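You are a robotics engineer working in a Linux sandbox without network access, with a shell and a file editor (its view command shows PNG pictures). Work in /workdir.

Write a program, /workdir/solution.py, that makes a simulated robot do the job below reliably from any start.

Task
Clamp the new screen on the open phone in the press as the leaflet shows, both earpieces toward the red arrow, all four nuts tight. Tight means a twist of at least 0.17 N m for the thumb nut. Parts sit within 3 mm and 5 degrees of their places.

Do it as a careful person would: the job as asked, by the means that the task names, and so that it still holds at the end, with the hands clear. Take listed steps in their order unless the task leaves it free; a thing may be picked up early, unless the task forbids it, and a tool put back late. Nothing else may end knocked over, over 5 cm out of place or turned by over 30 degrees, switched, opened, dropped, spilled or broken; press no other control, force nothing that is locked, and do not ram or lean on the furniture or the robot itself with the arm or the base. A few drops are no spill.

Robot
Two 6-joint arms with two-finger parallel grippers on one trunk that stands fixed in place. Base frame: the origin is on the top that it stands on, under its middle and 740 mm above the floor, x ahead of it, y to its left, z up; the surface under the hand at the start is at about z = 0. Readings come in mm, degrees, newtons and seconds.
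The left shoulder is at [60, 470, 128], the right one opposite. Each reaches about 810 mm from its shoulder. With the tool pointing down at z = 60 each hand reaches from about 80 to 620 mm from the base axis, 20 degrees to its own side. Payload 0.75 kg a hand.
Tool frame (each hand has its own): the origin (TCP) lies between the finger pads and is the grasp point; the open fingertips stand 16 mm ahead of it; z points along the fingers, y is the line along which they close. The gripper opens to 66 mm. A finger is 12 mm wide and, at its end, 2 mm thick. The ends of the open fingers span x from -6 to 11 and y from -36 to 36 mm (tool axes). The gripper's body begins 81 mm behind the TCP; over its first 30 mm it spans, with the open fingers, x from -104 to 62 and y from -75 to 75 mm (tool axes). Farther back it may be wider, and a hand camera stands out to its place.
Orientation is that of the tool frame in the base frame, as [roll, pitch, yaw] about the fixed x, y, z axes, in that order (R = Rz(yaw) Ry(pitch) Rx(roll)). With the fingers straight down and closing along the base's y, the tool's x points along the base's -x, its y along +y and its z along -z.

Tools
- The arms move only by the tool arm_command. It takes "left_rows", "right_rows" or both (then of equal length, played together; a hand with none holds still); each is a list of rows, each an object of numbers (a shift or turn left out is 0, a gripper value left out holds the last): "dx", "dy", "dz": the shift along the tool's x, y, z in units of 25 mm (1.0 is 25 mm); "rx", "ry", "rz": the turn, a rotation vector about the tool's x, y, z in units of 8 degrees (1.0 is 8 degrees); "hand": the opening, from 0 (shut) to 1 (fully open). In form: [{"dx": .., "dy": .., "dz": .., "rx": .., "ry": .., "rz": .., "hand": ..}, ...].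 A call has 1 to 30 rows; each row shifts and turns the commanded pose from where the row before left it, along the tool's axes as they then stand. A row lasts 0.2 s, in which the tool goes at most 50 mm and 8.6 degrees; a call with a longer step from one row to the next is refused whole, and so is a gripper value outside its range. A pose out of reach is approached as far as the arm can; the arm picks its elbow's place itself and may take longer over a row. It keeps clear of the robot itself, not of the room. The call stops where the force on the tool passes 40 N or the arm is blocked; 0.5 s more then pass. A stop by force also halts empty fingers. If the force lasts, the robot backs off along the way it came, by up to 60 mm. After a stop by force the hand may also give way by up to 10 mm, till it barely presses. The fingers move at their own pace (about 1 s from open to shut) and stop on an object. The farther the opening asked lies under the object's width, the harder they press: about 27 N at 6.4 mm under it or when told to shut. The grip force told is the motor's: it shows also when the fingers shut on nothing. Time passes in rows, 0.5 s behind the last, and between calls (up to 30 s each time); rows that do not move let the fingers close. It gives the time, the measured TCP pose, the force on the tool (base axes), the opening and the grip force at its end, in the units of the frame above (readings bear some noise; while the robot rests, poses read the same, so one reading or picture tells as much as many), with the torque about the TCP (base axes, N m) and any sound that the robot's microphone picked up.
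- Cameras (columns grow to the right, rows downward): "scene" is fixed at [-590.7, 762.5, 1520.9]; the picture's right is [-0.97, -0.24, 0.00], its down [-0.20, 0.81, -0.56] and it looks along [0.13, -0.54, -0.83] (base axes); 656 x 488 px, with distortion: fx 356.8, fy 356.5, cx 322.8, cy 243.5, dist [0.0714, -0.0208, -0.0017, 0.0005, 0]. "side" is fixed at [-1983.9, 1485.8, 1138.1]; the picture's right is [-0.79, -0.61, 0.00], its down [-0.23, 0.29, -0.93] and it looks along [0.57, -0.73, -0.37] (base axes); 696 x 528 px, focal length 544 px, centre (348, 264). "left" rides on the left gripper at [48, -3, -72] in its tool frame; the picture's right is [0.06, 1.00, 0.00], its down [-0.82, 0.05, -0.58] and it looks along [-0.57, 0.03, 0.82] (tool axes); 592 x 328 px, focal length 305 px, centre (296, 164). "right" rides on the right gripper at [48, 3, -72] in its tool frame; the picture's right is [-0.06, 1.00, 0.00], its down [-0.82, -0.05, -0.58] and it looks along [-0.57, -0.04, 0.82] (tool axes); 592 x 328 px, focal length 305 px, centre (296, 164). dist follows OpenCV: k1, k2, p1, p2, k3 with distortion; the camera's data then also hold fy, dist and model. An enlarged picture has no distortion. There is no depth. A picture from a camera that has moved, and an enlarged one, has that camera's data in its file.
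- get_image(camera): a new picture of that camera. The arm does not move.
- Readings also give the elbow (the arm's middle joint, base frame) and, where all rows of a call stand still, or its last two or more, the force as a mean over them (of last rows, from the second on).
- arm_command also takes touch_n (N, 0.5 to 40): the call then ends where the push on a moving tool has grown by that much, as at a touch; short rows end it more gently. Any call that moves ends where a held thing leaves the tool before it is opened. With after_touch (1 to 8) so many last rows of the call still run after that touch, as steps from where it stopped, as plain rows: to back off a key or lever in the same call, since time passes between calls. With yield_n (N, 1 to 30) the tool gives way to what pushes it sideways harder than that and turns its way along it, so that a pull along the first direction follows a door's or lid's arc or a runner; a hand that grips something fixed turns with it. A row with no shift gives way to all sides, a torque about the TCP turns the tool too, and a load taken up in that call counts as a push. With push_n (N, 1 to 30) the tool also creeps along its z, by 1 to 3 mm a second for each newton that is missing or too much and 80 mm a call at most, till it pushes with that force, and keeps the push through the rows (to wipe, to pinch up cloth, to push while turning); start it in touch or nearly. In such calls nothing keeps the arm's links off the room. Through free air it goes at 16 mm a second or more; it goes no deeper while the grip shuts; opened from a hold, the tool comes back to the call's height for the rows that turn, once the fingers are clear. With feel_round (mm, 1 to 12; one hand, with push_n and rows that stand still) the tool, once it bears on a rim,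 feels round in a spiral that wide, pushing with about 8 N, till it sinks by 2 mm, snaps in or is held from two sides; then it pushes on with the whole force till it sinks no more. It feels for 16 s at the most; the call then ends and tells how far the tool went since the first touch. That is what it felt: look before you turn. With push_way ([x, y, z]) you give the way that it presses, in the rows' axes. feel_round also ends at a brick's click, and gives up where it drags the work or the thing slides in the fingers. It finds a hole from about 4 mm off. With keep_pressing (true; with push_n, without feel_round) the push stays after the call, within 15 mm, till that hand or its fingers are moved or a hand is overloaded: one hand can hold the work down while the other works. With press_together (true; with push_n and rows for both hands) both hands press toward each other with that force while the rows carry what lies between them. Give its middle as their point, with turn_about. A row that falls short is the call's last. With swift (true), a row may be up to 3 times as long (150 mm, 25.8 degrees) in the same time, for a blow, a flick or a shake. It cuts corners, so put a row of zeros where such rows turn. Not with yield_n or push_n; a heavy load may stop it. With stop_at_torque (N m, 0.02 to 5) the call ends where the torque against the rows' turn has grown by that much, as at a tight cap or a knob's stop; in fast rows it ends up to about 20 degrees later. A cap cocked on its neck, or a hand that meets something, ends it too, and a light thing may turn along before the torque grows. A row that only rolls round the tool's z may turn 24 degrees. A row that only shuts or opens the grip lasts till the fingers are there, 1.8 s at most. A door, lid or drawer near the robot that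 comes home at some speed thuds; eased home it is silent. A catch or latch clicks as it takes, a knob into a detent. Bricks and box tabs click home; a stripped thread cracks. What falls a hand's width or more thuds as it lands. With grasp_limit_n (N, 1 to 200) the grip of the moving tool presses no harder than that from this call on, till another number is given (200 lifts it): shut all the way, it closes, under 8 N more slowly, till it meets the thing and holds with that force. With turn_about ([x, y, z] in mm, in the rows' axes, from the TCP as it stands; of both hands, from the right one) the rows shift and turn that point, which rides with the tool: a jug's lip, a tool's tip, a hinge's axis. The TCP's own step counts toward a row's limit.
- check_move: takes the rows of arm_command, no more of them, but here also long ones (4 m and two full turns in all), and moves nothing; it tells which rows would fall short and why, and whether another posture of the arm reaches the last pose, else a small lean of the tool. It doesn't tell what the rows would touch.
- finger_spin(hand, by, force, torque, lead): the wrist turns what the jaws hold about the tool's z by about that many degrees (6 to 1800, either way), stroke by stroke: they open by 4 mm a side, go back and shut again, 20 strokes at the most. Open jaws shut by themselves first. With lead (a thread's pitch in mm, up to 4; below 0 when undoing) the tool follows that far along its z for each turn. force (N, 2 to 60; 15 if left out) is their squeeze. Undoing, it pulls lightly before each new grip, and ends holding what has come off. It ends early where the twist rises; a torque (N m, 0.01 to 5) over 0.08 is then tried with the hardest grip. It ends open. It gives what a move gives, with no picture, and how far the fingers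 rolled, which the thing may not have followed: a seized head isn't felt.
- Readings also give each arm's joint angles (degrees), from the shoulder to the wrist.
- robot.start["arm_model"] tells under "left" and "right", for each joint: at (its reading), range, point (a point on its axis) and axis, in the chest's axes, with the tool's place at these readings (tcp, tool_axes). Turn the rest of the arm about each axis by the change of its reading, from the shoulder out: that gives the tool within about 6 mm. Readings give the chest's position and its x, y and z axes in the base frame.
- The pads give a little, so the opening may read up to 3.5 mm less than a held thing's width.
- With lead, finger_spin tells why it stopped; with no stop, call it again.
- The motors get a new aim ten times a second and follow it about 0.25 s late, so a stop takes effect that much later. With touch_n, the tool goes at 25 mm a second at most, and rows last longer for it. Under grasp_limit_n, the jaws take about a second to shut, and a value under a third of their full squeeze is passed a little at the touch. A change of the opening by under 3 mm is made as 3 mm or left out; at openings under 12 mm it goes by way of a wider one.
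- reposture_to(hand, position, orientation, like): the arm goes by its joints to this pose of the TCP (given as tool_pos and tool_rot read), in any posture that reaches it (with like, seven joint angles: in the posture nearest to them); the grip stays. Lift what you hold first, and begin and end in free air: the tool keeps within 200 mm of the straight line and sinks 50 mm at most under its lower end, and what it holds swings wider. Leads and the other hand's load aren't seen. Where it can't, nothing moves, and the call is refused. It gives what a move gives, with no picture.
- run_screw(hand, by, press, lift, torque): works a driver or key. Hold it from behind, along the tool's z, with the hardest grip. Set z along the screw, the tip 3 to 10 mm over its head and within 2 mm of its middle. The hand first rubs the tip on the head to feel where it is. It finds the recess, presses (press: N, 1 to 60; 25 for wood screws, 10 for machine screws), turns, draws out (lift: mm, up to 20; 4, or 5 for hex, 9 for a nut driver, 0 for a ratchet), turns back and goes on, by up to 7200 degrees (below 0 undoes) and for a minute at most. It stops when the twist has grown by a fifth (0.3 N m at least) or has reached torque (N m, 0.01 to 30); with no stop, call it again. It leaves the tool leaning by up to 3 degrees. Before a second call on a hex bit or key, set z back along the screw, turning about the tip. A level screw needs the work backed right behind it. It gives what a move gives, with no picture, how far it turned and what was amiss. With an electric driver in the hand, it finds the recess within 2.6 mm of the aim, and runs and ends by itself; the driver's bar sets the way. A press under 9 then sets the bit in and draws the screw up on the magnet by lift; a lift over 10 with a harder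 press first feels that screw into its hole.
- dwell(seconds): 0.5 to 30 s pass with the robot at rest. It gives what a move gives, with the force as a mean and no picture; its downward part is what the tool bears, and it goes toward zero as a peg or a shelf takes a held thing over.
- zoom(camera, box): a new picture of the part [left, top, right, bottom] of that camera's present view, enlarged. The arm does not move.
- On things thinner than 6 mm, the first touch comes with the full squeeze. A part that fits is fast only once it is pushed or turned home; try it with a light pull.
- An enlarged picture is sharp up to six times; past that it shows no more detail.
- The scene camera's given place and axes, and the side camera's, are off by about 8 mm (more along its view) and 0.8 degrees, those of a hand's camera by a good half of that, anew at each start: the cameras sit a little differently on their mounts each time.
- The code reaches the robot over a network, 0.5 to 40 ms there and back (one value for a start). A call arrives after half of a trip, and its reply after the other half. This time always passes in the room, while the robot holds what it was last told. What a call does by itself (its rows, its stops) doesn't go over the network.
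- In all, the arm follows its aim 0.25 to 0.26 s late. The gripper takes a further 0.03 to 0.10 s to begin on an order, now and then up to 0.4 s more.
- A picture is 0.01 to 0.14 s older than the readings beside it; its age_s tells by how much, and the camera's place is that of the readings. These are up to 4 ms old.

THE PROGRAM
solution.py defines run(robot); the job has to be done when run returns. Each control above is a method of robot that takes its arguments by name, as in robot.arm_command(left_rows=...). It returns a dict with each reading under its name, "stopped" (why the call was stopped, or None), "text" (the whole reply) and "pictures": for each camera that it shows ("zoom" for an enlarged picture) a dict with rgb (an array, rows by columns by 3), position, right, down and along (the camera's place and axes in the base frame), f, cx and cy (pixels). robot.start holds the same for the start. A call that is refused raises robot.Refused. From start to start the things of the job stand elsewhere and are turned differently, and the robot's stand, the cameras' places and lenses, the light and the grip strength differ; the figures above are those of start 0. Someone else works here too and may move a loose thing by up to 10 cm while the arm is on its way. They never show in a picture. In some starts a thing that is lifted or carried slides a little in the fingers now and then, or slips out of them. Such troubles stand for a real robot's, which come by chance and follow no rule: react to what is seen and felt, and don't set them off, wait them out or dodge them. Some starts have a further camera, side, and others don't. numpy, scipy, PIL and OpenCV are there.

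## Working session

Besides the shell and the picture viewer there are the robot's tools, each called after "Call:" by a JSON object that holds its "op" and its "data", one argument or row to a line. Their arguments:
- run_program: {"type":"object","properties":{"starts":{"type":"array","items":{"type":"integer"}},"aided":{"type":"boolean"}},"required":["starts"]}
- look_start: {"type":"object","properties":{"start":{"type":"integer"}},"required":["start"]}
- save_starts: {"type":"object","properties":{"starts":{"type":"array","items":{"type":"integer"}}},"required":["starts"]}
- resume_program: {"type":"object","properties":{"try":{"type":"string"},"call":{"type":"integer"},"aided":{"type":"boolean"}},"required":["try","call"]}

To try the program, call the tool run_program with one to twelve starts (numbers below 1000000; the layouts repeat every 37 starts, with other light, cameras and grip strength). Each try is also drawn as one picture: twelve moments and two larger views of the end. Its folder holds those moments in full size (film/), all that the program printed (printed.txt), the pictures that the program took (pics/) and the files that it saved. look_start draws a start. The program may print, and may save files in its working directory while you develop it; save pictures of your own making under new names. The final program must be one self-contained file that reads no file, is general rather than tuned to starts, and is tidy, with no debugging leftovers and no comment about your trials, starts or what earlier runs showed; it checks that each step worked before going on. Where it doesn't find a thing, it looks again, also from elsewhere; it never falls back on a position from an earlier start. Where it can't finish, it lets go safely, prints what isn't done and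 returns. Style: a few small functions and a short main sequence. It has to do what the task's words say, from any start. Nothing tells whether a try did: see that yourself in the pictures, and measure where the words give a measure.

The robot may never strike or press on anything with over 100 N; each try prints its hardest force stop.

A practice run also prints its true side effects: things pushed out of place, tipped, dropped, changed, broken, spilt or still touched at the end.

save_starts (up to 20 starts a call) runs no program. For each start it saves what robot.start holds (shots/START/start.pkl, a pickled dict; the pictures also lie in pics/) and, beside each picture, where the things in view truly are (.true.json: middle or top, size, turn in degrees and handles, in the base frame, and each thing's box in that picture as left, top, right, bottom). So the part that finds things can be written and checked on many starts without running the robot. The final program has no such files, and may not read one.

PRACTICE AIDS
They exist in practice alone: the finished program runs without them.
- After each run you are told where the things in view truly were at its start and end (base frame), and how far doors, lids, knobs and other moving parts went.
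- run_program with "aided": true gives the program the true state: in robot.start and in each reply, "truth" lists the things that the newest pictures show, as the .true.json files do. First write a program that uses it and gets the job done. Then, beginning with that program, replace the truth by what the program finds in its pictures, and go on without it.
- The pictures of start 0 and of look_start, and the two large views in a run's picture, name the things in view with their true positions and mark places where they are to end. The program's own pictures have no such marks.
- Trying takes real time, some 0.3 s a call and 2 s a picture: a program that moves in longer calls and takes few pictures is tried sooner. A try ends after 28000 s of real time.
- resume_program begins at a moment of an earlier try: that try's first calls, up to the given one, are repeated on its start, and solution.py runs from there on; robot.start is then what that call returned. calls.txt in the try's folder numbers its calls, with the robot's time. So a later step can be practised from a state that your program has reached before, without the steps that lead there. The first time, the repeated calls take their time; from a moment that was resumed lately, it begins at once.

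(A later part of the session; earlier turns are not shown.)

```bash
cd /workdir; ls runs | tail -30; ls runs/034_start80; cat runs/034_start80/calls.txt | head -5; wc -l runs/034_start80/calls.txt; grep -v -E "FORCE|TEXT" runs/034_start80/out.txt | cut -c1-220 | head -150
```

```text
029_start4
029_start6
029_start8
030_start8
031_start8
032_start37
032_start38
032_start48
032_start49
032_start58
032_start59
032_start61
032_start63
032_start64
032_start70
032_start72
032_start73
033_start8
034_start76
034_start77
034_start78
034_start79
034_start80
034_start81
034_start82
034_start83
034_start84
034_start87
034_start88
034_start89
calls.txt
film
film.png
log.pkl
out.txt
pics
printed.txt
solution.py
1 1.6 s dwell
2 2.3 s reposture_to
3 3.0 s arm_command
4 3.7 s arm_command
5 5.2 s arm_command
2614 runs/034_start80/calls.txt
sightings [3, 9] [True, True]
calibration [-16.45 -13.73  -0.17   2.     0.8   -0.3   -6.42  -0.53   1.78  -1.6   -0.12  -1.3   -0.43  -0.19   0.25  -0.11   0.48   0.45  -0.32  -0.15   1.5    0.21   0.32  -4.34  -0.15   1.26  -1.05  -0.09   2.22  -0.
   0.26   0.12  -0.46   0.21  -0.12  -0.58] cost 25.113153872390072 121
sightings [8, 9] [True, True]
calibration [-1.28 -0.59 -0.13  1.95  0.34  0.09 -5.88 -0.78  1.69 -1.59 -0.13 -1.3  -0.36 -0.19  0.29 -0.11  0.66  0.67 -0.75 -0.62  1.36  0.22  0.31 -4.34 -0.15  1.25 -1.05 -0.09  2.22 -0.6   0.11  0.25  0.11 -0.66  0.
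 -0.59] cost 35.121857488108446 151
sightings [8, 9] [True, True]
calibration [-0.   -0.    0.    1.95  0.34  0.09 -5.88 -0.78  1.69 -1.59 -0.13 -1.3  -0.36 -0.19  0.29 -0.11  0.66  0.66 -0.75 -0.62  1.36  0.22  0.31 -4.34 -0.15  1.25 -1.05 -0.09  2.22 -0.6   0.11  0.25  0.11 -0.66  0.
 -0.59] cost 35.11534541591086 151
  fixture leaflet [  -0. -171.  -10.    0.    0. -180.] 0.76
  fixture tray [255. -40. -13.  -0.   0.   0.] 0.62
  fixture rack [-226. -110.   -4.   -0.    0.   -0.] 0.93
   candidate guide pin [ 348. -343.   48.] 0 1.6 False
   candidate guide pin [ 348. -304.   48.] 0 1.51 False
   candidate guide pin [ 348. -229.   48.] 0 1.48 False
   candidate guide pin [ 348. -266.   48.] 0 1.48 False
   candidate guide pin [203.   6.  50.] 0 0.93 False
   candidate guide pin [ 310. -226.   48.] 0 0.88 False
   candidate guide pin [232.   7.  50.] 0 0.86 False
   candidate guide pin [ 232. -127.   50.] 0 0.83 False
   candidate guide pin [ 202. -126.   51.] 0 0.83 False
   candidate guide pin [ 310. -346.   48.] 0 0.78 False
   candidate guide pin [ 309. -266.   48.] 0 0.78 False
   candidate guide pin [ 310. -305.   48.] 0 0.76 False
   candidate bed [257. 269.  23.] 0 1.7 False
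   candidate bed [298. 270.  23.] 0 1.09 True
   candidate bed [215. 269.  22.] 0 1.07 True
   candidate bed [234. 269.  22.] 0 1.03 True
   candidate bed [ 316. -274.   22.] 0 0.91 False
   candidate bed [199. 146.  22.] 0 0.71 False
   candidate phone [179. 159.  21.] 0 1.75 False
   candidate phone [257. 159.  19.] 0 1.2 False
   candidate phone [257. 186.  19.] 0 0.91 False
   candidate phone [211. 128.  22.] 0 0.71 False
   candidate phone [234. 159.  22.] 0 0.7 False
   candidate phone [333. 160.  22.] 0 0.63 False
   candidate screen [258. 160.  17.] 0 1.85 False
   candidate screen [258. 160.  17.] 0 1.84 True
   candidate screen [258. 160.  17.] 0 1.84 True
   candidate screen [257. 149.  17.] 0 1.57 True
   candidate screen [216.  30.  21.] 0 0.77 False
   candidate screen [233. 149.  17.] 0 0.65 True
   candidate pad [335. 160.  22.] 0 1.76 False
   candidate pad [367. 192.  22.] 0 0.6 False
   candidate pad [260. 209.  22.] 0 0.52 True
   candidate pad [170. 246.  22.] 0 0.49 False
   candidate pad [215. 212.  22.] 0 0.45 False
   candidate pad [304. 201.  22.] 0 0.41 False
   candidate clamp bar [333. -42.  10.] 0 1.82 False
   candidate clamp bar [ 182. -374.    9.] 0 1.72 False
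   candidate clamp bar [ 182. -374.    9.] 0 1.68 True
   candidate clamp bar [333. -42.  10.] 0 1.65 True
   candidate clamp bar [221. 169.  24.] 0 0.91 False
   candidate clamp bar [221. 160.  24.] 0 0.88 False
   candidate clamp bar [282.  96.  24.] 0 0.76 False
   candidate clamp bar [314.  93.  24.] 0 0.75 False
   candidate pressure plate [ 185. -245.    7.] 0 1.87 False
   candidate pressure plate [221.  15.  25.] 0 1.18 False
   candidate pressure plate [220.  72.   8.] 0 1.1 False
   candidate pressure plate [183. 243.  22.] 0 1.09 True
   candidate pressure plate [221.  32.  25.] 0 0.98 False
   candidate pressure plate [ 219. -135.   26.] 0 0.9 False
   candidate thumb nut [ 278. -404.   14.] 0 1.77 False
   candidate thumb nut [ 327. -445.   14.] 0 1.76 False
   candidate thumb nut [ 327. -445.   14.] 0 1.75 True
   candidate thumb nut [ 278. -404.   14.] 0 1.73 True
   candidate thumb nut [  98. -194.   14.] 0 1.7 False
   candidate thumb nut [  98. -194.   14.] 0 1.69 True
   candidate thumb nut [363. -49.  14.] 0 1.64 False
   candidate thumb nut [363. -49.  14.] 0 1.63 True
   candidate thumb nut [352.  -7.  24.] 0 0.92 False
   candidate thumb nut [308. -76.  24.] 0 0.91 False
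   candidate thumb nut [266.  40.  14.] 0 0.89 True
   candidate thumb nut [ 218. -362.   23.] 0 0.86 False
STOCK [('bed', 257, 269, 19, 0), ('hone', 179, 159, 17, 0), ('reen', 258, 160, 16, 0), ('pad', 335, 160, 18, 0), (' bar', 333, -42, 5, 0), (' bar', 182, -374, 4, 0), ('late', 185, -245, 3, 0), (' nut', 278, -404, 7, 0), 
PICK guide pin right 149.0
  refit guide pin [ 0.6 -1.1 -0.4  0.3  0.4  0. ] z 47.7 lean 0 0.96 0.96 51
  sits guide pin [-234.7 -116.4   -2.3    0.4    0.2   -0. ]
  grip [  1.  -1.  -6.  -0.  -0. -60.] 22.0 [ 38.  13. 109.   7.  58.   7.] [71. 33. 76.  7. 71. 11.]
  refit guide pin [-0.  -0.1  0.7 -0.  -0.1  0. ] z 48.4 lean 0 0.83 0.74 88
   hover [-0.01 -0.03  1.43] lag [ 0.05 -0.12 -0.14 -0.12  0.29 -0.23] bias [0. 0. 0. 0. 0. 0.]
   hover [-0.22  0.13 -0.16] lag [-0.08 -0.04  0.09  0.24 -0.11  0.04] bias [ 0.04 -0.11 -0.13 -0.11  0.26 -0.2 ]
   sink 16.1 [-0.22  0.41 -0.09] [2.9, 1.7, 6.8]
   sink 8.1 [ 0.02  0.28 -0.15] [2.0, 1.9, 6.8]
   sink 0.0 [0.26 0.47 0.2 ] [1.4, 1.9, 6.8]
  shut 8.6 [-0.39 -0.29 -0.23] 21.2
  hold [-0.2 -0.1  0.1 -0.3 -0.3  0. ] 0.78 18 opening 8.6
   hover [ 0.    0.04 -0.07] lag [-0.1   0.06 -0.08  0.22  0.08  0.02] bias [ 0.04 -0.16 -0.04 -0.11  0.06 -0.2 ]
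   sink 4.3 [0.18 0.68 0.48] [0.6, 4.1, 6.6]
   sink 0.0 [-0.08  0.14 -0.2 ] [1.1, 2.9, 5.9]
  hold [-0.  -0.   0.1  0.1 -0.1  0. ] 1.0 12 opening 8.6
  hold [-0.1 -0.1 -1.1 -0.  -2.9  0. ] 0 0 opening 8.6
  gate 12 True [-0.11 -0.48  7.21] [0. 0. 0.]
   sink 4.6 [0.46 0.12 1.38] [-3.8, -14.0, 1.1]
   sink 0.0 [ 0.17  0.05 -1.63] [-3.7, -6.7, 6.0]
  refit guide pin [-0.3  0.1  0.  -0.  -0.1 -0. ] z 50.0 lean 0 0.86 0.86 44
  sits guide pin [-0.3  0.1  0.  -0.  -0.1 -0. ]
DONE guide pin 205.6
PICK guide pin right 205.6
  refit guide pin [ 0.2 -1.1 -0.1  0.5  0.2  0. ] z 47.8 lean 1 0.94 0.94 49
  sits guide pin [-272.9 -116.7   -2.2    0.5    0.2   -0. ]
  grip [  1.  -1.  -6.  -0.  -0. -60.] 22.0 [ 33.  10. 115.   7.  56.   2.] [ 68.  35.  73.   7.  72. -22.]
  refit guide pin [ 0.  -0.   0.4 -0.4 -0.2 -0. ] z 48.3 lean 0 0.9 0.87 94
   hover [-0.22 -0.04  0.11] lag [ 0.03  0.05 -0.09 -0.04  0.21  0.12] bias [ 0.04 -0.09 -0.18 -0.11  0.13 -0.2 ]
   sink 15.9 [-0.02 -0.31 -0.09] [2.4, 0.0, 6.5]
   sink 8.0 [-0.27 -0.26  0.14] [1.4, 1.5, 5.9]
   sink 0.0 [-0.78  0.19 -0.59] [2.3, 0.5, 7.3]
  shut 8.6 [ 0.97 -0.06  0.59] 21.3
  hold [-0.5 -0.1  0.1 -0.3 -0.  -0. ] 0.92 22 opening 8.6
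   hover [-0.01 -0.14  0.39] lag [-0.08  0.06 -0.18  0.17  0.25 -0.  ] bias [ 0.04 -0.13 -0.07 -0.11  0.05 -0.2 ]
   sink 4.1 [ 0.66 -0.05  0.74] [1.7, 3.6, 5.9]
   sink 0.0 [-0.22  0.09  0.14] [-0.1, -0.6, 5.3]
  hold [-0.1  0.  -0.4  0.  -1.3  0. ] 0.92 11 opening 8.6
  hold [-0.2  0.  -0.4 -0.  -1.6  0. ] 0.92 11 opening 8.6
  gate 12 True [-0.26 -0.14  6.86] [0. 0. 0.]
   sink 4.4 [-0.03  0.06  0.36] [2.6, 4.1, 6.0]
   sink 0.0 [-0.04  0.08 -1.42] [-2.5, -6.4, 4.8]
  refit guide pin [-0.1 -0.  -0.3 -0.3 -0.2  0. ] z 49.7 lean 0 0.84 0.84 43
  sits guide pin [-0.1 -0.  -0.3 -0.3 -0.2  0. ]
DONE guide pin 245.5
PICK guide pin right 245.5
  refit guide pin [ 0.4 -1.   0.3  0.3 -0.1  0. ] z 48.4 lean 0 0.92 0.92 48
  sits guide pin [-177.2 -116.6   -1.6    0.3    0.    -0. ]
  grip [  1.  -1.  -6.  -0.  -0. -60.] 22.0 [ 27.   6. 119.   7.  55.  -3.] [ 61.  13. 108.   7.  58.   1.]
  refit guide pin [ 0.  -0.2  0.  -0.4 -0.1 -0. ] z 48.4 lean 0 0.92 0.92 97
   hover [-0.28 -0.56  0.08] lag [-0.12 -0.   -0.01  0.11  0.18 -0.16] bias [ 0.04 -0.04 -0.22 -0.11  0.21 -0.2 ]
   sink 15.9 [-0.35 -0.04 -0.39] [0.8, 2.1, 7.3]
   sink 8.0 [-0.44 -0.06 -0.1 ] [2.4, 1.2, 6.1]
   sink 0.0 [-0.63 -0.38 -0.3 ] [1.8, 1.0, 6.6]
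  shut 8.6 [1.3  0.74 0.11] 20.9
  hold [-0.3 -0.1 -0.  -0.  -0.  -0. ] 0.96 23 opening 8.6
   hover [ 0.13 -0.09  0.89] lag [-0.03 -0.12 -0.02 -0.    0.09  0.18] bias [ 0.04 -0.06 -0.15 -0.11  0.2  -0.2 ]
   sink 3.8 [0.37 0.44 0.29] [1.2, 2.5, 5.5]
   sink 0.0 [-0.52 -0.01  0.22] [2.1, 1.4, 5.5]
  hold [ 0.  -0.  -0.  -0.1  0.2 -0. ] 0.79 11 opening 8.6
  hold [-0.2 -0.1  0.2 -0.  -0.1 -0. ] 0.77 10 opening 8.6
  gate 12 True [-0.5  -0.39  6.79] [0. 0. 0.]
   sink 4.4 [-0.41  0.03  0.3 ] [-1.4, -1.0, 4.7]
   sink 0.0 [-0.48 -0.04 -1.68] [0.6, 2.6, 11.5]
  refit guide pin [-0.5  0.1 -0.4 -0.4 -0.3  0. ] z 49.6 lean 1 0.98 0.98 50
  sits guide pin [-0.5  0.1 -0.4 -0.4 -0.3  0. ]
DONE guide pin 285.6
PICK guide pin right 285.6
  refit guide pin [ 0.1 -0.7  0.6 -0.5 -0.1 -0. ] z 48.9 lean 0 0.94 0.94 50
  sits guide pin [-215.6 -145.2   -1.1   -0.4   -0.1   -0. ]
  grip [  1.  -1.  -6.  -0.  -0. -60.] 22.0 [ 22.   3. 124.   7.  53.  -9.] [ 65.  11. 111.   7.  57. -25.]
  refit guide pin [ 0.2 -0.8 -0.2  0.  -0.1 -0. ] z 48.7 lean 0 0.78 0.64 83
   hover [0.06 0.1  0.56] lag [-0.11  0.04 -0.17  0.22  0.28 -0.27] bias [ 0.04 -0.1  -0.03 -0.11  0.01 -0.2 ]
   sink 15.6 [-0.4   0.15  0.27] [2.3, 1.1, 6.2]
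   sink 7.8 [0.39 0.3  0.22] [2.2, 0.1, 7.2]
```

```bash
cd /workdir; grep -v -E "FORCE|TEXT" runs/034_start80/out.txt | cut -c1-200 | awk '/PICK bed/{f=1} f' | head -150; cat dev/src/10*.py | head -150
```

```text
PICK bed left 121.0
  refit bed [ 0.2  0.3 -0.2 -0.   0.2 -0.2] z 22.4 lean 0 1.0 1.0 91
  sits bed [-329.8   40.4   -3.6    0.1    0.2   90. ]
  grip [ 1.  0. 10.  0. -0.  0.] 66 [-46.  -0. 131.   4.  49. -46.] [-75.  47.  54.   4.  80.  15.]
  refit bed [-0.3  0.  -0.  -0.1 -0.4  0.1] z 22.3 lean 0 1.0 1.0 166
   hover [ 0.33 -0.37  1.05] lag [-0.15 -0.07 -0.17  0.26  0.22 -0.4 ] bias [0. 0. 0. 0. 0. 0.]
   sink 5.0 [ 0.55 -0.37  1.23] [1.0, -0.4, 6.9]
   sink 0.0 [ 0.61 -0.82  0.97] [0.8, -0.6, 7.2]
  shut 55.4 [-0.14  1.14 -1.  ] 20.2
  hold [-0.8  0.1  0.4 -0.   0.2 -0.1] 1.0 57 opening 55.4
   hover [-0.98 -1.68  4.61] lag [-0.09 -0.39 -0.17 -0.13 -0.07 -0.35] bias [ 0.   -0.02 -0.14  0.    0.15  0.  ]
   hover [ 0.49  0.94 -2.  ] lag [0.06 0.18 0.05 0.04 0.11 0.01] bias [-0.08 -0.37 -0.3  -0.12  0.08 -0.31]
   hover [ 0.03 -0.22 -0.52] lag [-0.04  0.22 -0.31  0.09  0.21 -0.08] bias [-0.05 -0.28 -0.27 -0.1   0.14 -0.31]
   sink 4.5 [-0.13  0.01 -0.31] [1.2, -4.0, 5.2]
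   sink 0.0 [-0.06 -0.33 -0.32] [-2.1, 2.6, 3.6]
  hold [-0.1  0.   0.   0.   0.1 -0. ] 1.0 57 opening 55.4
  gate 52.4 True [-0.13  0.26 47.59] [0. 0. 0.]
   sink 13.7 [0.25 0.18 0.79] [1.1, -1.2, 2.2]
   sink 6.9 [ 0.29 -0.13 -0.05] [-2.9, 7.2, 2.2]
   sink 0.0 [ 0.11  0.21 -1.52] [3.2, -15.0, 2.8]
  hold [-0.2 -0.   0.  -0.   0.1 -0. ] 1.0 58 opening 55.4
  gate 32 True [ 0.62 -0.12 28.46] [0. 0. 0.]
   sink 24.4 [-0.27  0.25 -0.29] [0.1, 0.9, 3.0]
   sink 18.3 [-0.13 -0.2  -1.09] [0.9, -3.7, 5.8]
   sink 12.2 [ 0.27 -0.04  0.16] [0.7, -3.1, 4.6]
   sink 6.1 [-0.23  0.18  0.18] [0.6, -4.8, 5.3]
   sink 0.0 [-0.2   0.46 -2.05] [3.1, -10.0, 9.8]
  refit bed [ 0.3  0.  -0.1  0.1 -0.  -0.1] z 25.9 lean 0 1.0 1.0 71
  sits bed [ 0.3  0.  -0.1  0.1 -0.  -0.1]
DONE bed 387.7
PICK phone left 387.7
  refit phone [-0.1 -0.5 -1.3 -0.5  0.4  0.2] z 20.1 lean 1 0.76 0.76 185
  sits phone [219.6  37.7 -13.9  -0.5   0.3   0.1]
  grip [ -1.   0.  10.   0.  -0. 180.] 66 [-70.   8. 121.   4.  51.  20.] [-75.  46.  53.   4.  81.  15.]
  refit phone [ 0.1 -0.   0.6 -0.3  0.  -0. ] z 20.7 lean 1 0.76 0.72 324
   hover [ 0.    0.64 -0.33] lag [ 0.14  0.01  0.06 -0.21  0.06  0.29] bias [-0.05 -0.18 -0.2  -0.1   0.05 -0.31]
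   sink 5.9 [ 0.42  0.65 -0.9 ] [-0.2, -2.0, 5.5]
   sink 0.0 [-0.08  1.11 -0.43] [1.0, -1.3, 7.2]
  shut 57.3 [ 0.21 -1.64  0.45] 20.9
  hold [-0.4  0.2 -0.9  0.5  0.1 -0. ] 0.83 128 opening 57.3
   hover [ 0.2  -0.51  2.55] lag [ 0.04 -0.06 -0.38 -0.08  0.27 -0.06] bias [-0.05 -0.15 -0.14 -0.1   0.07 -0.31]
   hover [ 0.24 -0.17  2.03] lag [ 0.   -0.08 -0.23  0.04  0.2   0.1 ] bias [-0.02 -0.2  -0.48 -0.17  0.31 -0.36]
   hover [ 0.07  0.26 -3.18] lag [-0.04  0.17  0.29  0.12 -0.28  0.02] bias [-0.02 -0.24 -0.6  -0.15  0.41 -0.31]
   hover [-0.19  0.17  0.55] lag [-0.   -0.05 -0.01 -0.03  0.08 -0.01] bias [-0.04 -0.16 -0.46 -0.08  0.27 -0.3 ]
   sink 4.0 [-0.6   0.35 -2.79] [-1.5, 4.6, -2.4]
   sink 0.0 [0.55 0.09 0.46] [-0.8, 2.0, 2.0]
  hold [-0. -0.  0.  0.  0. -0.] 0.9 140 opening 57.3
  gate 44.4 True [ 0.16  0.24 38.82] [0. 0. 0.]
   sink 13.2 [ 0.28  0.14 -1.43] [4.8, -17.1, 2.7]
   sink 6.6 [ 0.16  0.67 -0.06] [-0.3, -5.6, 4.6]
   sink 0.0 [ 0.31 -0.08  0.32] [-0.2, 0.9, 3.3]
  hold [-0.   0.  -0.   0.1  0.1 -0. ] 0.91 142 opening 57.3
  gate 24.0 True [ 0.32  0.31 17.66] [0. 0. 0.]
   sink 13.1 [ 0.38  0.35 -0.18] [2.2, -4.9, 4.6]
   sink 6.6 [ 0.12  0.1  -0.33] [1.3, -4.4, 4.9]
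   sink 0.0 [-0.08  0.85 -1.4 ] [0.9, -5.8, 7.1]
  refit phone [-0.7  0.1 -1.1  0.   0.1 -0.1] z 32.9 lean 0 0.88 0.88 154
  sits phone [-0.7  0.1 -1.1  0.   0.1 -0.1]
DONE phone 440.8
PICK screen left 440.8
  refit screen [ 0.1 -0.   0.6  0.  -0.3 -0. ] z 17.6 lean 0 0.9 0.9 194
  sits screen [220.  -40.3 -19.    0.   -0.3   0. ]
  grip [ -1.   0.  13.   0.  -0. 180.] 66 [-59.  13. 112.   4.  55.  31.] [-75.  46.  52.   4.  82.  15.]
  refit screen [-0.   0.  -0.2  0.1  0.  -0. ] z 17.4 lean 0 0.9 0.9 328
   hover [-0.15  0.86 -1.04] lag [-0.03  0.    0.24  0.18 -0.21  0.09] bias [-0.04 -0.19 -0.25 -0.08  0.17 -0.3 ]
   sink 0.0 [-0.34  0.51 -0.81] [1.5, -1.5, 7.0]
  shut 56.9 [ 0.46 -0.61  0.82] 20.8
  hold [-0.   0.1  0.2 -0.1 -0.2  0.1] 0.9 122 opening 56.9
   hover [-0.28 -0.03  0.03] lag [ 0.02 -0.05  0.09 -0.14 -0.06 -0.1 ] bias [-0.04 -0.2  -0.18 -0.08  0.09 -0.3 ]
   sink 4.2 [ 0.94 -0.41 -0.03] [3.4, -18.7, 4.5]
   sink 0.0 [-0.33  0.21  1.81] [-4.6, 17.2, -2.3]
  hold [-0.1 -0.   0.  -0.1  0.   0. ] 0.94 127 opening 56.9
  gate 36.4 True [-0.67 -0.65 29.48] [0. 0. 0.]
   sink 12.3 [-0.48  0.17 -1.47] [7.4, -30.3, 0.7]
   sink 6.2 [-0.15 -0.39  0.08] [0.8, -2.1, 4.1]
   sink 0.0 [ 0.35 -0.05  1.47] [-2.9, 9.4, 1.2]
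  hold [ 0.1  0.  -0.   0.  -0.  -0. ] 0.98 132 opening 56.9
  gate 16.0 True [0.52 0.4  9.25] [0. 0. 0.]
   sink 5.6 [-0.02  0.1  -0.89] [-0.2, -0.2, 4.2]
   sink 0.0 [-0.08  0.26 -2.12] [3.4, -13.4, 11.8]
  refit screen [ 0.2  0.   1.  -0.1 -0.1  0.1] z 37.6 lean 0 0.86 0.86 121
  sits screen [ 0.2  0.   1.  -0.1 -0.1  0.1]
DONE screen 482.3
PICK pad left 482.3
  refit pad [ 0.7  0.1  1.1 -0.4 -0.8  0.1] z 23.2 lean 1 1.0 1.0 98
  sits pad [ 220.4 -117.9  -21.4   -0.5   -0.8    0.1]
  grip [  0.  -0.  10.  13.  -0. 180.] 66 [-47.  17. 106.  -2.  51.  46.] [-74.  39.  65.   1.  69.  17.]
  refit pad [-0.1 -0.3 -0.4 -0.4  0.6  0.1] z 22.8 lean 1 0.87 0.78 150
   hover [-0.61  0.11 -0.19] lag [-0.   -0.    0.04 -0.12  0.07  0.05] bias [-0.04 -0.1  -0.29 -0.08  0.17 -0.3 ]
   sink 5.7 [-0.72 -0.11 -0.29] [1.6, -1.5, 5.7]
   sink 0.0 [-0.68 -0.14  0.02] [2.7, -1.3, 6.1]
  shut 55.2 [ 0.76  0.36 -0.04] 20.4
  hold [ 0.2  0.1  0.1  0.9 -0.2  0. ] 0.98 56 opening 55.2
   hover [ 0.39 -0.4   1.48] lag [ 0.04 -0.24  0.17 -0.04 -0.27 -0.04] bias [-0.04 -0.11 -0.25 -0.08  0.17 -0.3 ]
   hover [-0.27 -0.21  0.63] lag [-0.08  0.22 -0.54  0.13  0.55 -0.05] bias [ 0.   -0.33 -0.1  -0.12 -0.07 -0.34]
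   sink 3.9 [ 0.37  0.28 -0.62] [-0.4, 1.7, 3.5]
   sink 0.0 [ 0.05 -0.    0.58] [1.1, -5.3, 5.0]
  hold [-0.2  0.   0.1  0.1  0.1 -0. ] 1.0 58 opening 55.2
  gate 33.8 True [-0.04 -0.32 27.46] [0. 0. 0.]
   sink 12.8 [ 0.73 -0.14 -1.12] [0.6, -4.0, 5.3]
   sink 6.4 [ 0.13  0.21 -1.39] [1.0, -3.6, 6.4]
   sink 0.0 [ 0.37  0.13 -0.07] [0.6, -1.8, 6.0]
  hold [-0.2 -0.   0.  -0.   0.1  0. ] 0.98 57 opening 55.2
  gate 13.399999999999999 True [-0.49  0.15  7.9 ] [0. 0. 0.]
   sink 5.0 [-0.13  0.08  0.22] [1.3, -6.2, 5.1]
   sink 0.0 [-0.14  0.65 -1.88] [2.5, -7.9, 9.5]
  refit pad [-1.2  0.3  0.1  0.   0.1 -0.1] z 44.7 lean 0 1.0 1.0 69
  sits pad [-1.2  0.3  0.1  0.   0.1 -0.1]
DONE pad 528.4
PICK pressure plate right 332.8
  refit pressure plate [ 1.4 -0.5 -1.5 -0.1  0.   0.1] z 5.8 lean 0 0.98 0.98 90
  sits pressure plate [-183.1   33.1  -46.8   -0.2   -0.    28. ]
  grip [ 1.  0. 13.  0. -0.  0.] 66 [ 59.  -3. 137.   7.  45. -59.] [ 67.  21.  92.   7.  67. -23.]
  refit pressure plate [-1.  -0.1  0.7 -0.3 -0.8 -0.2] z 6.5 lean 1 0.78 0.62 130
   hover [0.67 0.24 0.96] lag [-0.21 -0.05 -0.19  0.18  0.26 -0.23] bias [ 0.04 -0.1  -0.03 -0.11  0.1  -0.2 ]
   sink 0.0 [0.23 0.53 0.69] [-0.2, 2.6, 7.4]
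  shut 57.5 [-0.27 -0.32 -0.59] 20.2
  hold [ 0.2  0.  -1.1 -0.4  0.7  0.3] 0.93 55 opening 57.5
   hover [-0.03  0.29  1.45] lag [ 0.02 -0.09 -0.15 -0.02  0.18  0.13] bias [ 0.04 -0.13 -0.05 -0.11  0.1  -0.2 ]
   hover [0.02 0.12 0.63] lag [-0.03 -0.18  0.15  0.07 -0.21  0.  ] bias [ 0.07 -0.21 -0.19 -0.13  0.27 -0.09]
   sink 3.9 [0.54 1.03 0.94] [-1.6, -2.5, 2.7]
   sink 0.0 [ 0.33 -0.04 -0.55] [0.4, 1.7, 4.8]
  hold [-0.1  0.1 -0.   0.   0.1 -0. ] 0.88 52 opening 57.5
  gate 25.799999999999997 True [ 0.22  0.43 21.27] [0. 0. 0.]
   sink 13.9 [-0.37  0.03  0.37] [0.9, 3.1, 4.8]
   sink 6.9 [-0.18  0.4   0.08] [1.5, 2.7, 4.8]
   sink 0.0 [-0.25  0.21  0.13] [1.2, 2.0, 3.8]
  hold [-0.3  0.   0.1 -0.   0.  -0.1] 0.95 57 opening 57.5
  gate 5.399999999999999 True [ 0.07 -0.02  0.15] [0. 0. 0.]
   sink 0.0 [-0.2  -0.59 -1.44] [-1.5, -3.3, 4.5]
  refit pressure plate [ 1.1 -0.1 -2.   0.2 -0.8  0.3] z 50.6 lean 1 0.99 0.99 72
  sits pressure plate [ 1.1 -0.1 -2.   0.2 -0.8  0.3]
DONE pressure plate 581.3
PICK clamp bar right 581.3
  refit clamp bar [ 1.   0.  -1.1 -0.4 -1.5 -0.3] z 8.7 lean 1 0.98 0.98 130
  refit thumb nut [ 0.4  0.2  0.2  0.1 -0.3 10.2] z 14.3 lean 0 1.0 1.0 64
  sits clamp bar [116.  -19.3 -53.9   0.1  -1.5  48.1]
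  grip [-11.   0.   9.   0.  -0.   0.] 29.6 [56. 34. 80.  6. 65.  8.] [ 66.  13. 102.   7.  64.  66.]
  refit clamp bar [-0.2 -0.1  0.9 -0.3  0.7  0. ] z 9.6 lean 1 0.93 0.87 236
   hover [-0.09 -0.17 -0.62] lag [ 0.01  0.09 -0.03 -0.02  0.05 -0.12] bias [ 0.07 -0.2  -0.19 -0.13  0.17 -0.09]
   sink 6.2 [-0.05 -0.2  -1.01] [1.2, 3.9, 5.7]
   sink 0.0 [-0.17 -0.37 -0.77] [2.8, 2.4, 5.7]
  shut 17.0 [-0.13  0.33  0.83] 21.2
  hold [ 0.2 -0.1 -1.6  0.1  1.5 -0. ] 0.62 50 opening 17.0
   hover [ 0.24 -0.27  0.09] lag [-0.03  0.14 -0.23 -0.02  0.35  0.04] bias [ 0.07 -0.17 -0.13 -0.13  0.12 -0.09]
   sink 4.2 [ 0.27  0.09 -0.5 ] [1.7, 2.5, 6.5]
   sink 0.0 [-0.35 -0.11 -0.46] [0.1, 3.1, 6.7]
  hold [ 0.1  0.  -0.3  0.1  0.3  0.1] 0.69 55 opening 17.0
  gate 17.799999999999997 True [ 0.13  0.1  13.33] [0. 0. 0.]
   sink 10.1 [-0.15 -0.41  0.26] [1.0, 1.9, 6.6]
"""Clamp a new screen on an open phone in the screen press.

Units are mm and degrees; a pose is a 4 x 4 matrix.  The pose of a thing is
that of the middle of its top face, with x along its length and z up.
"""
import collections
import contextlib
import functools
import itertools
import re

import cv2
import numpy as np
from scipy.ndimage import gaussian_filter1d
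from scipy.optimize import least_squares
from scipy.spatial.transform import Rotation

inv = np.linalg.inv
norm = np.linalg.norm


class Trouble(Exception):
    """A step did not work out."""


# ---------------------------------------------------------------- geometry

def pose(xyz=(0, 0, 0), turn=(0, 0, 0)):
    """The pose with this position and this rotation vector."""
    result = np.eye(4)
    result[:3, :3] = cv2.Rodrigues(np.radians(np.asarray(turn, float)))[0]
    result[:3, 3] = xyz
    return result


def flat(x=0, y=0, z=0, yaw=0):
    return pose((x, y, z), (0, 0, yaw))


def twist(frame):
    """Position and rotation vector of a pose, as six numbers."""
    return np.r_[frame[:3, 3], Rotation.from_matrix(frame[:3, :3]).as_rotvec(degrees=True)]


def apply(frame, points):
    return points @ frame[:3, :3].T + frame[:3, 3]


def raised(frame, height):
    return flat(z=height) @ frame


def yaw_of(frame):
    return np.degrees(np.arctan2(frame[1, 0], frame[0, 0]))


def lean_of(frame):
    return np.degrees(np.arccos(np.clip(frame[2, 2], -1, 1)))


def apart(a, b):
    """Horizontal distance between two poses."""
    return norm(a[:2, 3] - b[:2, 3])


def nearest_of(places, frame):
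    return min(places, key=lambda place: apart(place, frame))


def on_axis(axis, frame):
    """A pose, set straight and centred on the z axis of another."""
    local = inv(axis) @ frame
    return axis @ flat(z=local[2, 3], yaw=yaw_of(local))


def unit(vectors):
    return vectors / (norm(vectors, axis=-1, keepdims=True) + 1e-12)


def about(axis, degrees):
    """Rotation matrices about one coordinate axis, for any array of angles."""
    angle = np.radians(degrees)
    i, j = (axis + 1) % 3, (axis + 2) % 3
    result = np.zeros(np.shape(angle) + (3, 3))
    result[..., axis, axis] = 1
    result[..., i, i] = result[..., j, j] = np.cos(angle)
    result[..., j, i] = np.sin(angle)
    result[..., i, j] = -np.sin(angle)
    return result


class Linkage:
    """Forward and inverse kinematics of one arm; both take arrays of cases."""

    def __init__(self, model, chest):
        shoulder, elbow, wrist = np.array(model['point'])[[1, 3, 5]]
        rise = elbow - shoulder
        self.shoulder = shoulder + chest
        self.upper, self.fore, self.hand = norm(rise), norm(wrist - elbow), norm(model['tcp'] - wrist)
        ahead = rise[:2] @ unit((wrist - shoulder)[:2])
        self.crank = np.degrees(np.arctan2(ahead, rise[2])) - model['at'][1]
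        self.limits = np.delete(model['range'], 2, 0).T

    def forward(self, q):
        waist = about(2, q[..., 0])
        upper = waist @ about(1, q[..., 1] + self.crank)
        fore = waist @ about(1, q[..., 1] + q[..., 2] - 90)
        tool = fore @ about(0, q[..., 3]) @ about(1, q[..., 4]) @ about(0, q[..., 5]) @ about(1, 90)
        result = np.zeros(q.shape[:-1] + (4, 4))
        result[..., :3, :3], result[..., 3, 3] = tool, 1
        result[..., :3, 3] = (self.shoulder + self.upper * upper[..., 2]
                              + self.fore * fore[..., 0] + self.hand * tool[..., 2])
        return result

    def inverse(self, tool):
        x, y, z = np.moveaxis(tool[..., :3, 3] - self.hand * tool[..., :3, 2] - self.shoulder, -1, 0)
        cosine = (x * x + y * y + z * z - self.upper ** 2 - self.fore ** 2) / (2 * self.upper * self.fore)
        bend = np.arccos(np.clip(cosine, -1, 1))
        slope = (np.arctan2(np.hypot(x, y), z)
                 - np.arctan2(self.fore * np.sin(bend), self.upper + self.fore * np.cos(bend)))
        waist = np.arctan2(y, x)
        fore = about(2, np.degrees(waist)) @ about(1, np.degrees(slope + bend) - 90)
        m = fore.swapaxes(-1, -2) @ tool[..., :3, :3] @ about(1, -90)
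        q = np.stack([waist, slope, bend, np.arctan2(m[..., 1, 0], -m[..., 2, 0]),
                      np.arccos(np.clip(m[..., 0, 0], -1, 1)), np.arctan2(m[..., 0, 1], m[..., 0, 2])], -1)
        return np.degrees(q) + [0, -self.crank, self.crank, 0, 0, 0]
```

```bash
cd /workdir/dev; ls src; cat src/20*.py | head -220
```

```text
10_geometry.py
11_debug.py
15_shapes.py
16_parts.py
20_edges.py
30_arm.py
40_calibrate.py
50_world.py
55_search.py
60_bench.py
65_stock.py
66_survey.py
70_handling.py
75_nuts.py
80_job.py


# ---------------------------------------------------------------- fitting shapes to pictures

class View:
    """A picture of a hand camera, with the readings that it was taken at."""

    def __init__(self, arm, picture, scale=1):
        self.arm, self.q, self.opening, scale = arm, arm.q, arm.opening, min(scale, 1)
        self.rgb = cv2.resize(picture['rgb'].astype(np.float32), None, fx=scale, fy=scale, interpolation=cv2.INTER_AREA)
        self.f, self.centre = scale * picture['f'], scale * np.array([picture['cx'], picture['cy']])
        self.blockers = []  # things that may stand in front of what is looked for
        self.size = np.array(self.rgb.shape[1::-1])
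        self.place()

    def place(self):
        """Set the camera's pose by the arm's present calibration, and mask the fingers."""
        self.tool = self.arm.tool_at(self.q)
        self.pose = self.tool @ self.arm.mount
        self.free = np.ones(self.rgb.shape[:2], np.uint8)
        for side in (1, -1):
            self.hide(apply(self.tool, (FINGER_HULL + [0, self.opening / 2, 0]) * [1, side, 1]))

    def hide(self, points):
        """Mask the convex body that these points span."""
        hull = cv2.convexHull(self.project(points).round().astype(np.int32))
        cv2.fillConvexPoly(self.free, hull, 0)
        cv2.polylines(self.free, [hull], True, 0, 5)

    def project(self, points):
        local = (points - self.pose[:3, 3]) @ self.pose[:3, :3]
        return local[..., :2] / np.maximum(local[..., 2:], 5) * self.f + self.centre

    def shows(self, pixels):
        at = np.clip(pixels, 3, self.size - 4)
        return (at == pixels).all(-1) & (self.free[at[..., 1].astype(int), at[..., 0].astype(int)] > 0)


def sample(image, pixels):
    grid = (pixels - .5).astype(np.float32)
    return cv2.remap(image, grid[..., 0], grid[..., 1], cv2.INTER_LINEAR, borderMode=cv2.BORDER_REPLICATE)


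def outline_in(view, shape, frame):
    """Where a shape's edges should show: points, pixels, outward normals and colour steps."""
    points, tangents, outward, tints = np.split(shape(apply(inv(frame), view.pose[:3, 3])), 4, 1)
    pixels, ahead, outside = (view.project(apply(frame, points + .1 * d)) for d in (0, tangents, outward))
    normals = unit(ahead - pixels)[:, ::-1] * [1, -1]
    normals *= np.sign(((outside - pixels) * normals).sum(1, keepdims=True))
    seen = view.shows(pixels)
    if view.blockers:
        places = apply(frame, points)
        rays = places + np.arange(2, 70, 2.5)[:, None, None] * unit(view.pose[:3, 3] - places)
        seen &= np.min([thing.distance(rays) for thing in view.blockers], axis=(0, 1)) > .8
    return points[seen], pixels[seen], normals[seen], tints[seen]


def edge_strength(view, pixels, normals, tints, reach):
    """Colour profiles across the expected edges, and how well each step in them matches."""
    steps = np.arange(-reach, reach + .01, .5)
    across = pixels[:, None] + steps[:, None] * normals[:, None]
    along = normals[:, None, ::-1] * [1, -1]
    profile = sum(sample(view.rgb, across + k * along) for k in (-1.2, 0, 1.2)) / 3
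    slope = gaussian_filter1d(profile, 1.6, axis=1, order=1, mode='nearest') * 2
    signed = (slope * tints[:, None]).sum(2)
    strength = np.where(tints.any(1, keepdims=True), signed, norm(slope, axis=2) / 1.7)
    return steps, profile, slope, strength / np.sqrt(profile.mean(2) / 100 + .2)


def find_edges(view, pixels, normals, tints, reach):
    """For each expected edge: how far along its normal it lies, and whether one was found."""
    steps, profile, slope, strength = edge_strength(view, pixels, normals, tints, reach + 2)
    peaks = (strength >= np.roll(strength, 1, 1)) & (strength >= np.roll(strength, -1, 1))
    best = (np.sqrt(np.maximum(strength, 0)) * peaks * np.exp(-(steps / reach) ** 2)).argmax(1)
    each = np.arange(len(best))
    light = ((profile / 255) ** GAMMA * slope[each, best][:, None]).sum(2)  # blur is even only in linear light
    rise = gaussian_filter1d(light, 1.6, axis=1, order=1, mode='nearest')
    top = np.where(abs(np.arange(len(steps)) - best[:, None]) <= 2, rise, -np.inf).argmax(1).clip(1, len(steps) - 2)
    a, b, c = (rise[each, top + k] for k in (-1, 0, 1))
    shift = steps[top] + .5 * np.clip(.5 * (a - c) / np.minimum(a - 2 * b + c, -1e-9), -1, 1)
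    return shift, strength[each, best] > FAINTEST_EDGE


def pixel_slopes(view, frame, points, pixels, normals):
    """How far each edge moves in the picture per mm or degree that its shape moves."""
    nudged = [view.project(apply(frame @ pose(d[:3], d[3:]), points)) for d in np.eye(6) * .01]
    return ((np.array(nudged) - pixels) * normals).sum(2).T * 100


class Fit:
    """A shape's pose fitted to its edges in some views.

    doubt is the spread of the guess along and about the shape's own axes;
    match is the share of the edges that were found where they belong, worst that share in the poorest view.
    """

    def __init__(self, shape, guess, views, doubt, reaches=(6, 4, 2.5, 2), search=True):
        self.shape, self.views, self.pose, self.match, self.worst, self.count = shape, views, guess, 0, 0, 0
        self.information = prior = np.diag(1 / np.asarray(doubt, float) ** 2)
        if search:
            self.search(np.asarray(doubt))
        for reach in reaches:
            parts = [self.equations(view, reach) for view in views]
            rows = np.vstack(parts)
            if len(rows) < 12:
                return
            slopes, shifts, found = rows[:, :6], rows[:, 6], rows[:, 7]
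            moved, step = twist(inv(guess) @ self.pose), np.zeros(6)
            for width in reach * np.array([.7, .5, .35, .25, .2]):
                weights = found / (1 + ((shifts - slopes @ step) / width) ** 2) ** 2 / (EDGE_NOISE * reach / 2) ** 2
                self.information = slopes.T @ (slopes * weights[:, None]) + prior
                step = np.linalg.solve(self.information, slopes.T @ (weights * shifts) - prior @ moved)
            self.pose = self.pose @ pose(step[:3], step[3:])
        hits = [part[:, 7] * (abs(part[:, 6] - part[:, :6] @ step) < .9) for part in parts if len(part)]
        self.count, self.worst = sum(map(np.sum, hits)), min(map(np.mean, hits))
        self.match = self.count / len(rows)

    def equations(self, view, reach):
        points, pixels, normals, tints = outline_in(view, self.shape, self.pose)
        if not len(points):
            return np.zeros((0, 8))
        shifts, found = find_edges(view, pixels, normals, tints, reach)
        return np.c_[pixel_slopes(view, self.pose, points, pixels, normals), shifts, found]

    def search(self, doubt):
        """Move to where the shape lies on the strongest edges, out of ever closer clouds of poses."""
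        slopes, strengths = [], []
        for view in self.views:
            points, pixels, normals, tints = outline_in(view, self.shape, self.pose)
            if len(points):
                slopes.append(pixel_slopes(view, self.pose, points, pixels, normals))
                strengths.append(edge_strength(view, pixels, normals, tints, SEARCH_REACH)[3])
        if not slopes:
            return
        slopes, strengths = np.vstack(slopes), np.clip(np.vstack(strengths), 0, 3 * FAINTEST_EDGE)
        cloud = np.random.default_rng(0).normal(size=(6000, 6)) * doubt
        moves = np.vstack([np.zeros(6), cloud])
        for blur, closer in ((5, .3), (3, .1), (2, .04), (1.5, 0)):
            at = np.clip(2 * (moves @ slopes.T + SEARCH_REACH) + .5, 0, 4 * SEARCH_REACH).astype(int)
            score = gaussian_filter1d(strengths, blur, axis=1)[np.arange(len(slopes)), at].mean(1)
            best = moves[np.argsort(.04 * ((moves / doubt) ** 2).sum(1) - score)[:30]]
            moves = np.vstack([best, np.repeat(best, 80, 0) + closer * cloud[:80 * len(best)]])
        self.pose = self.pose @ pose(best[0, :3], best[0, 3:])

    @property
    def merit(self):
        """The match, less where it rests on few edges."""
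        return self.match * self.count / (self.count + 6)
```

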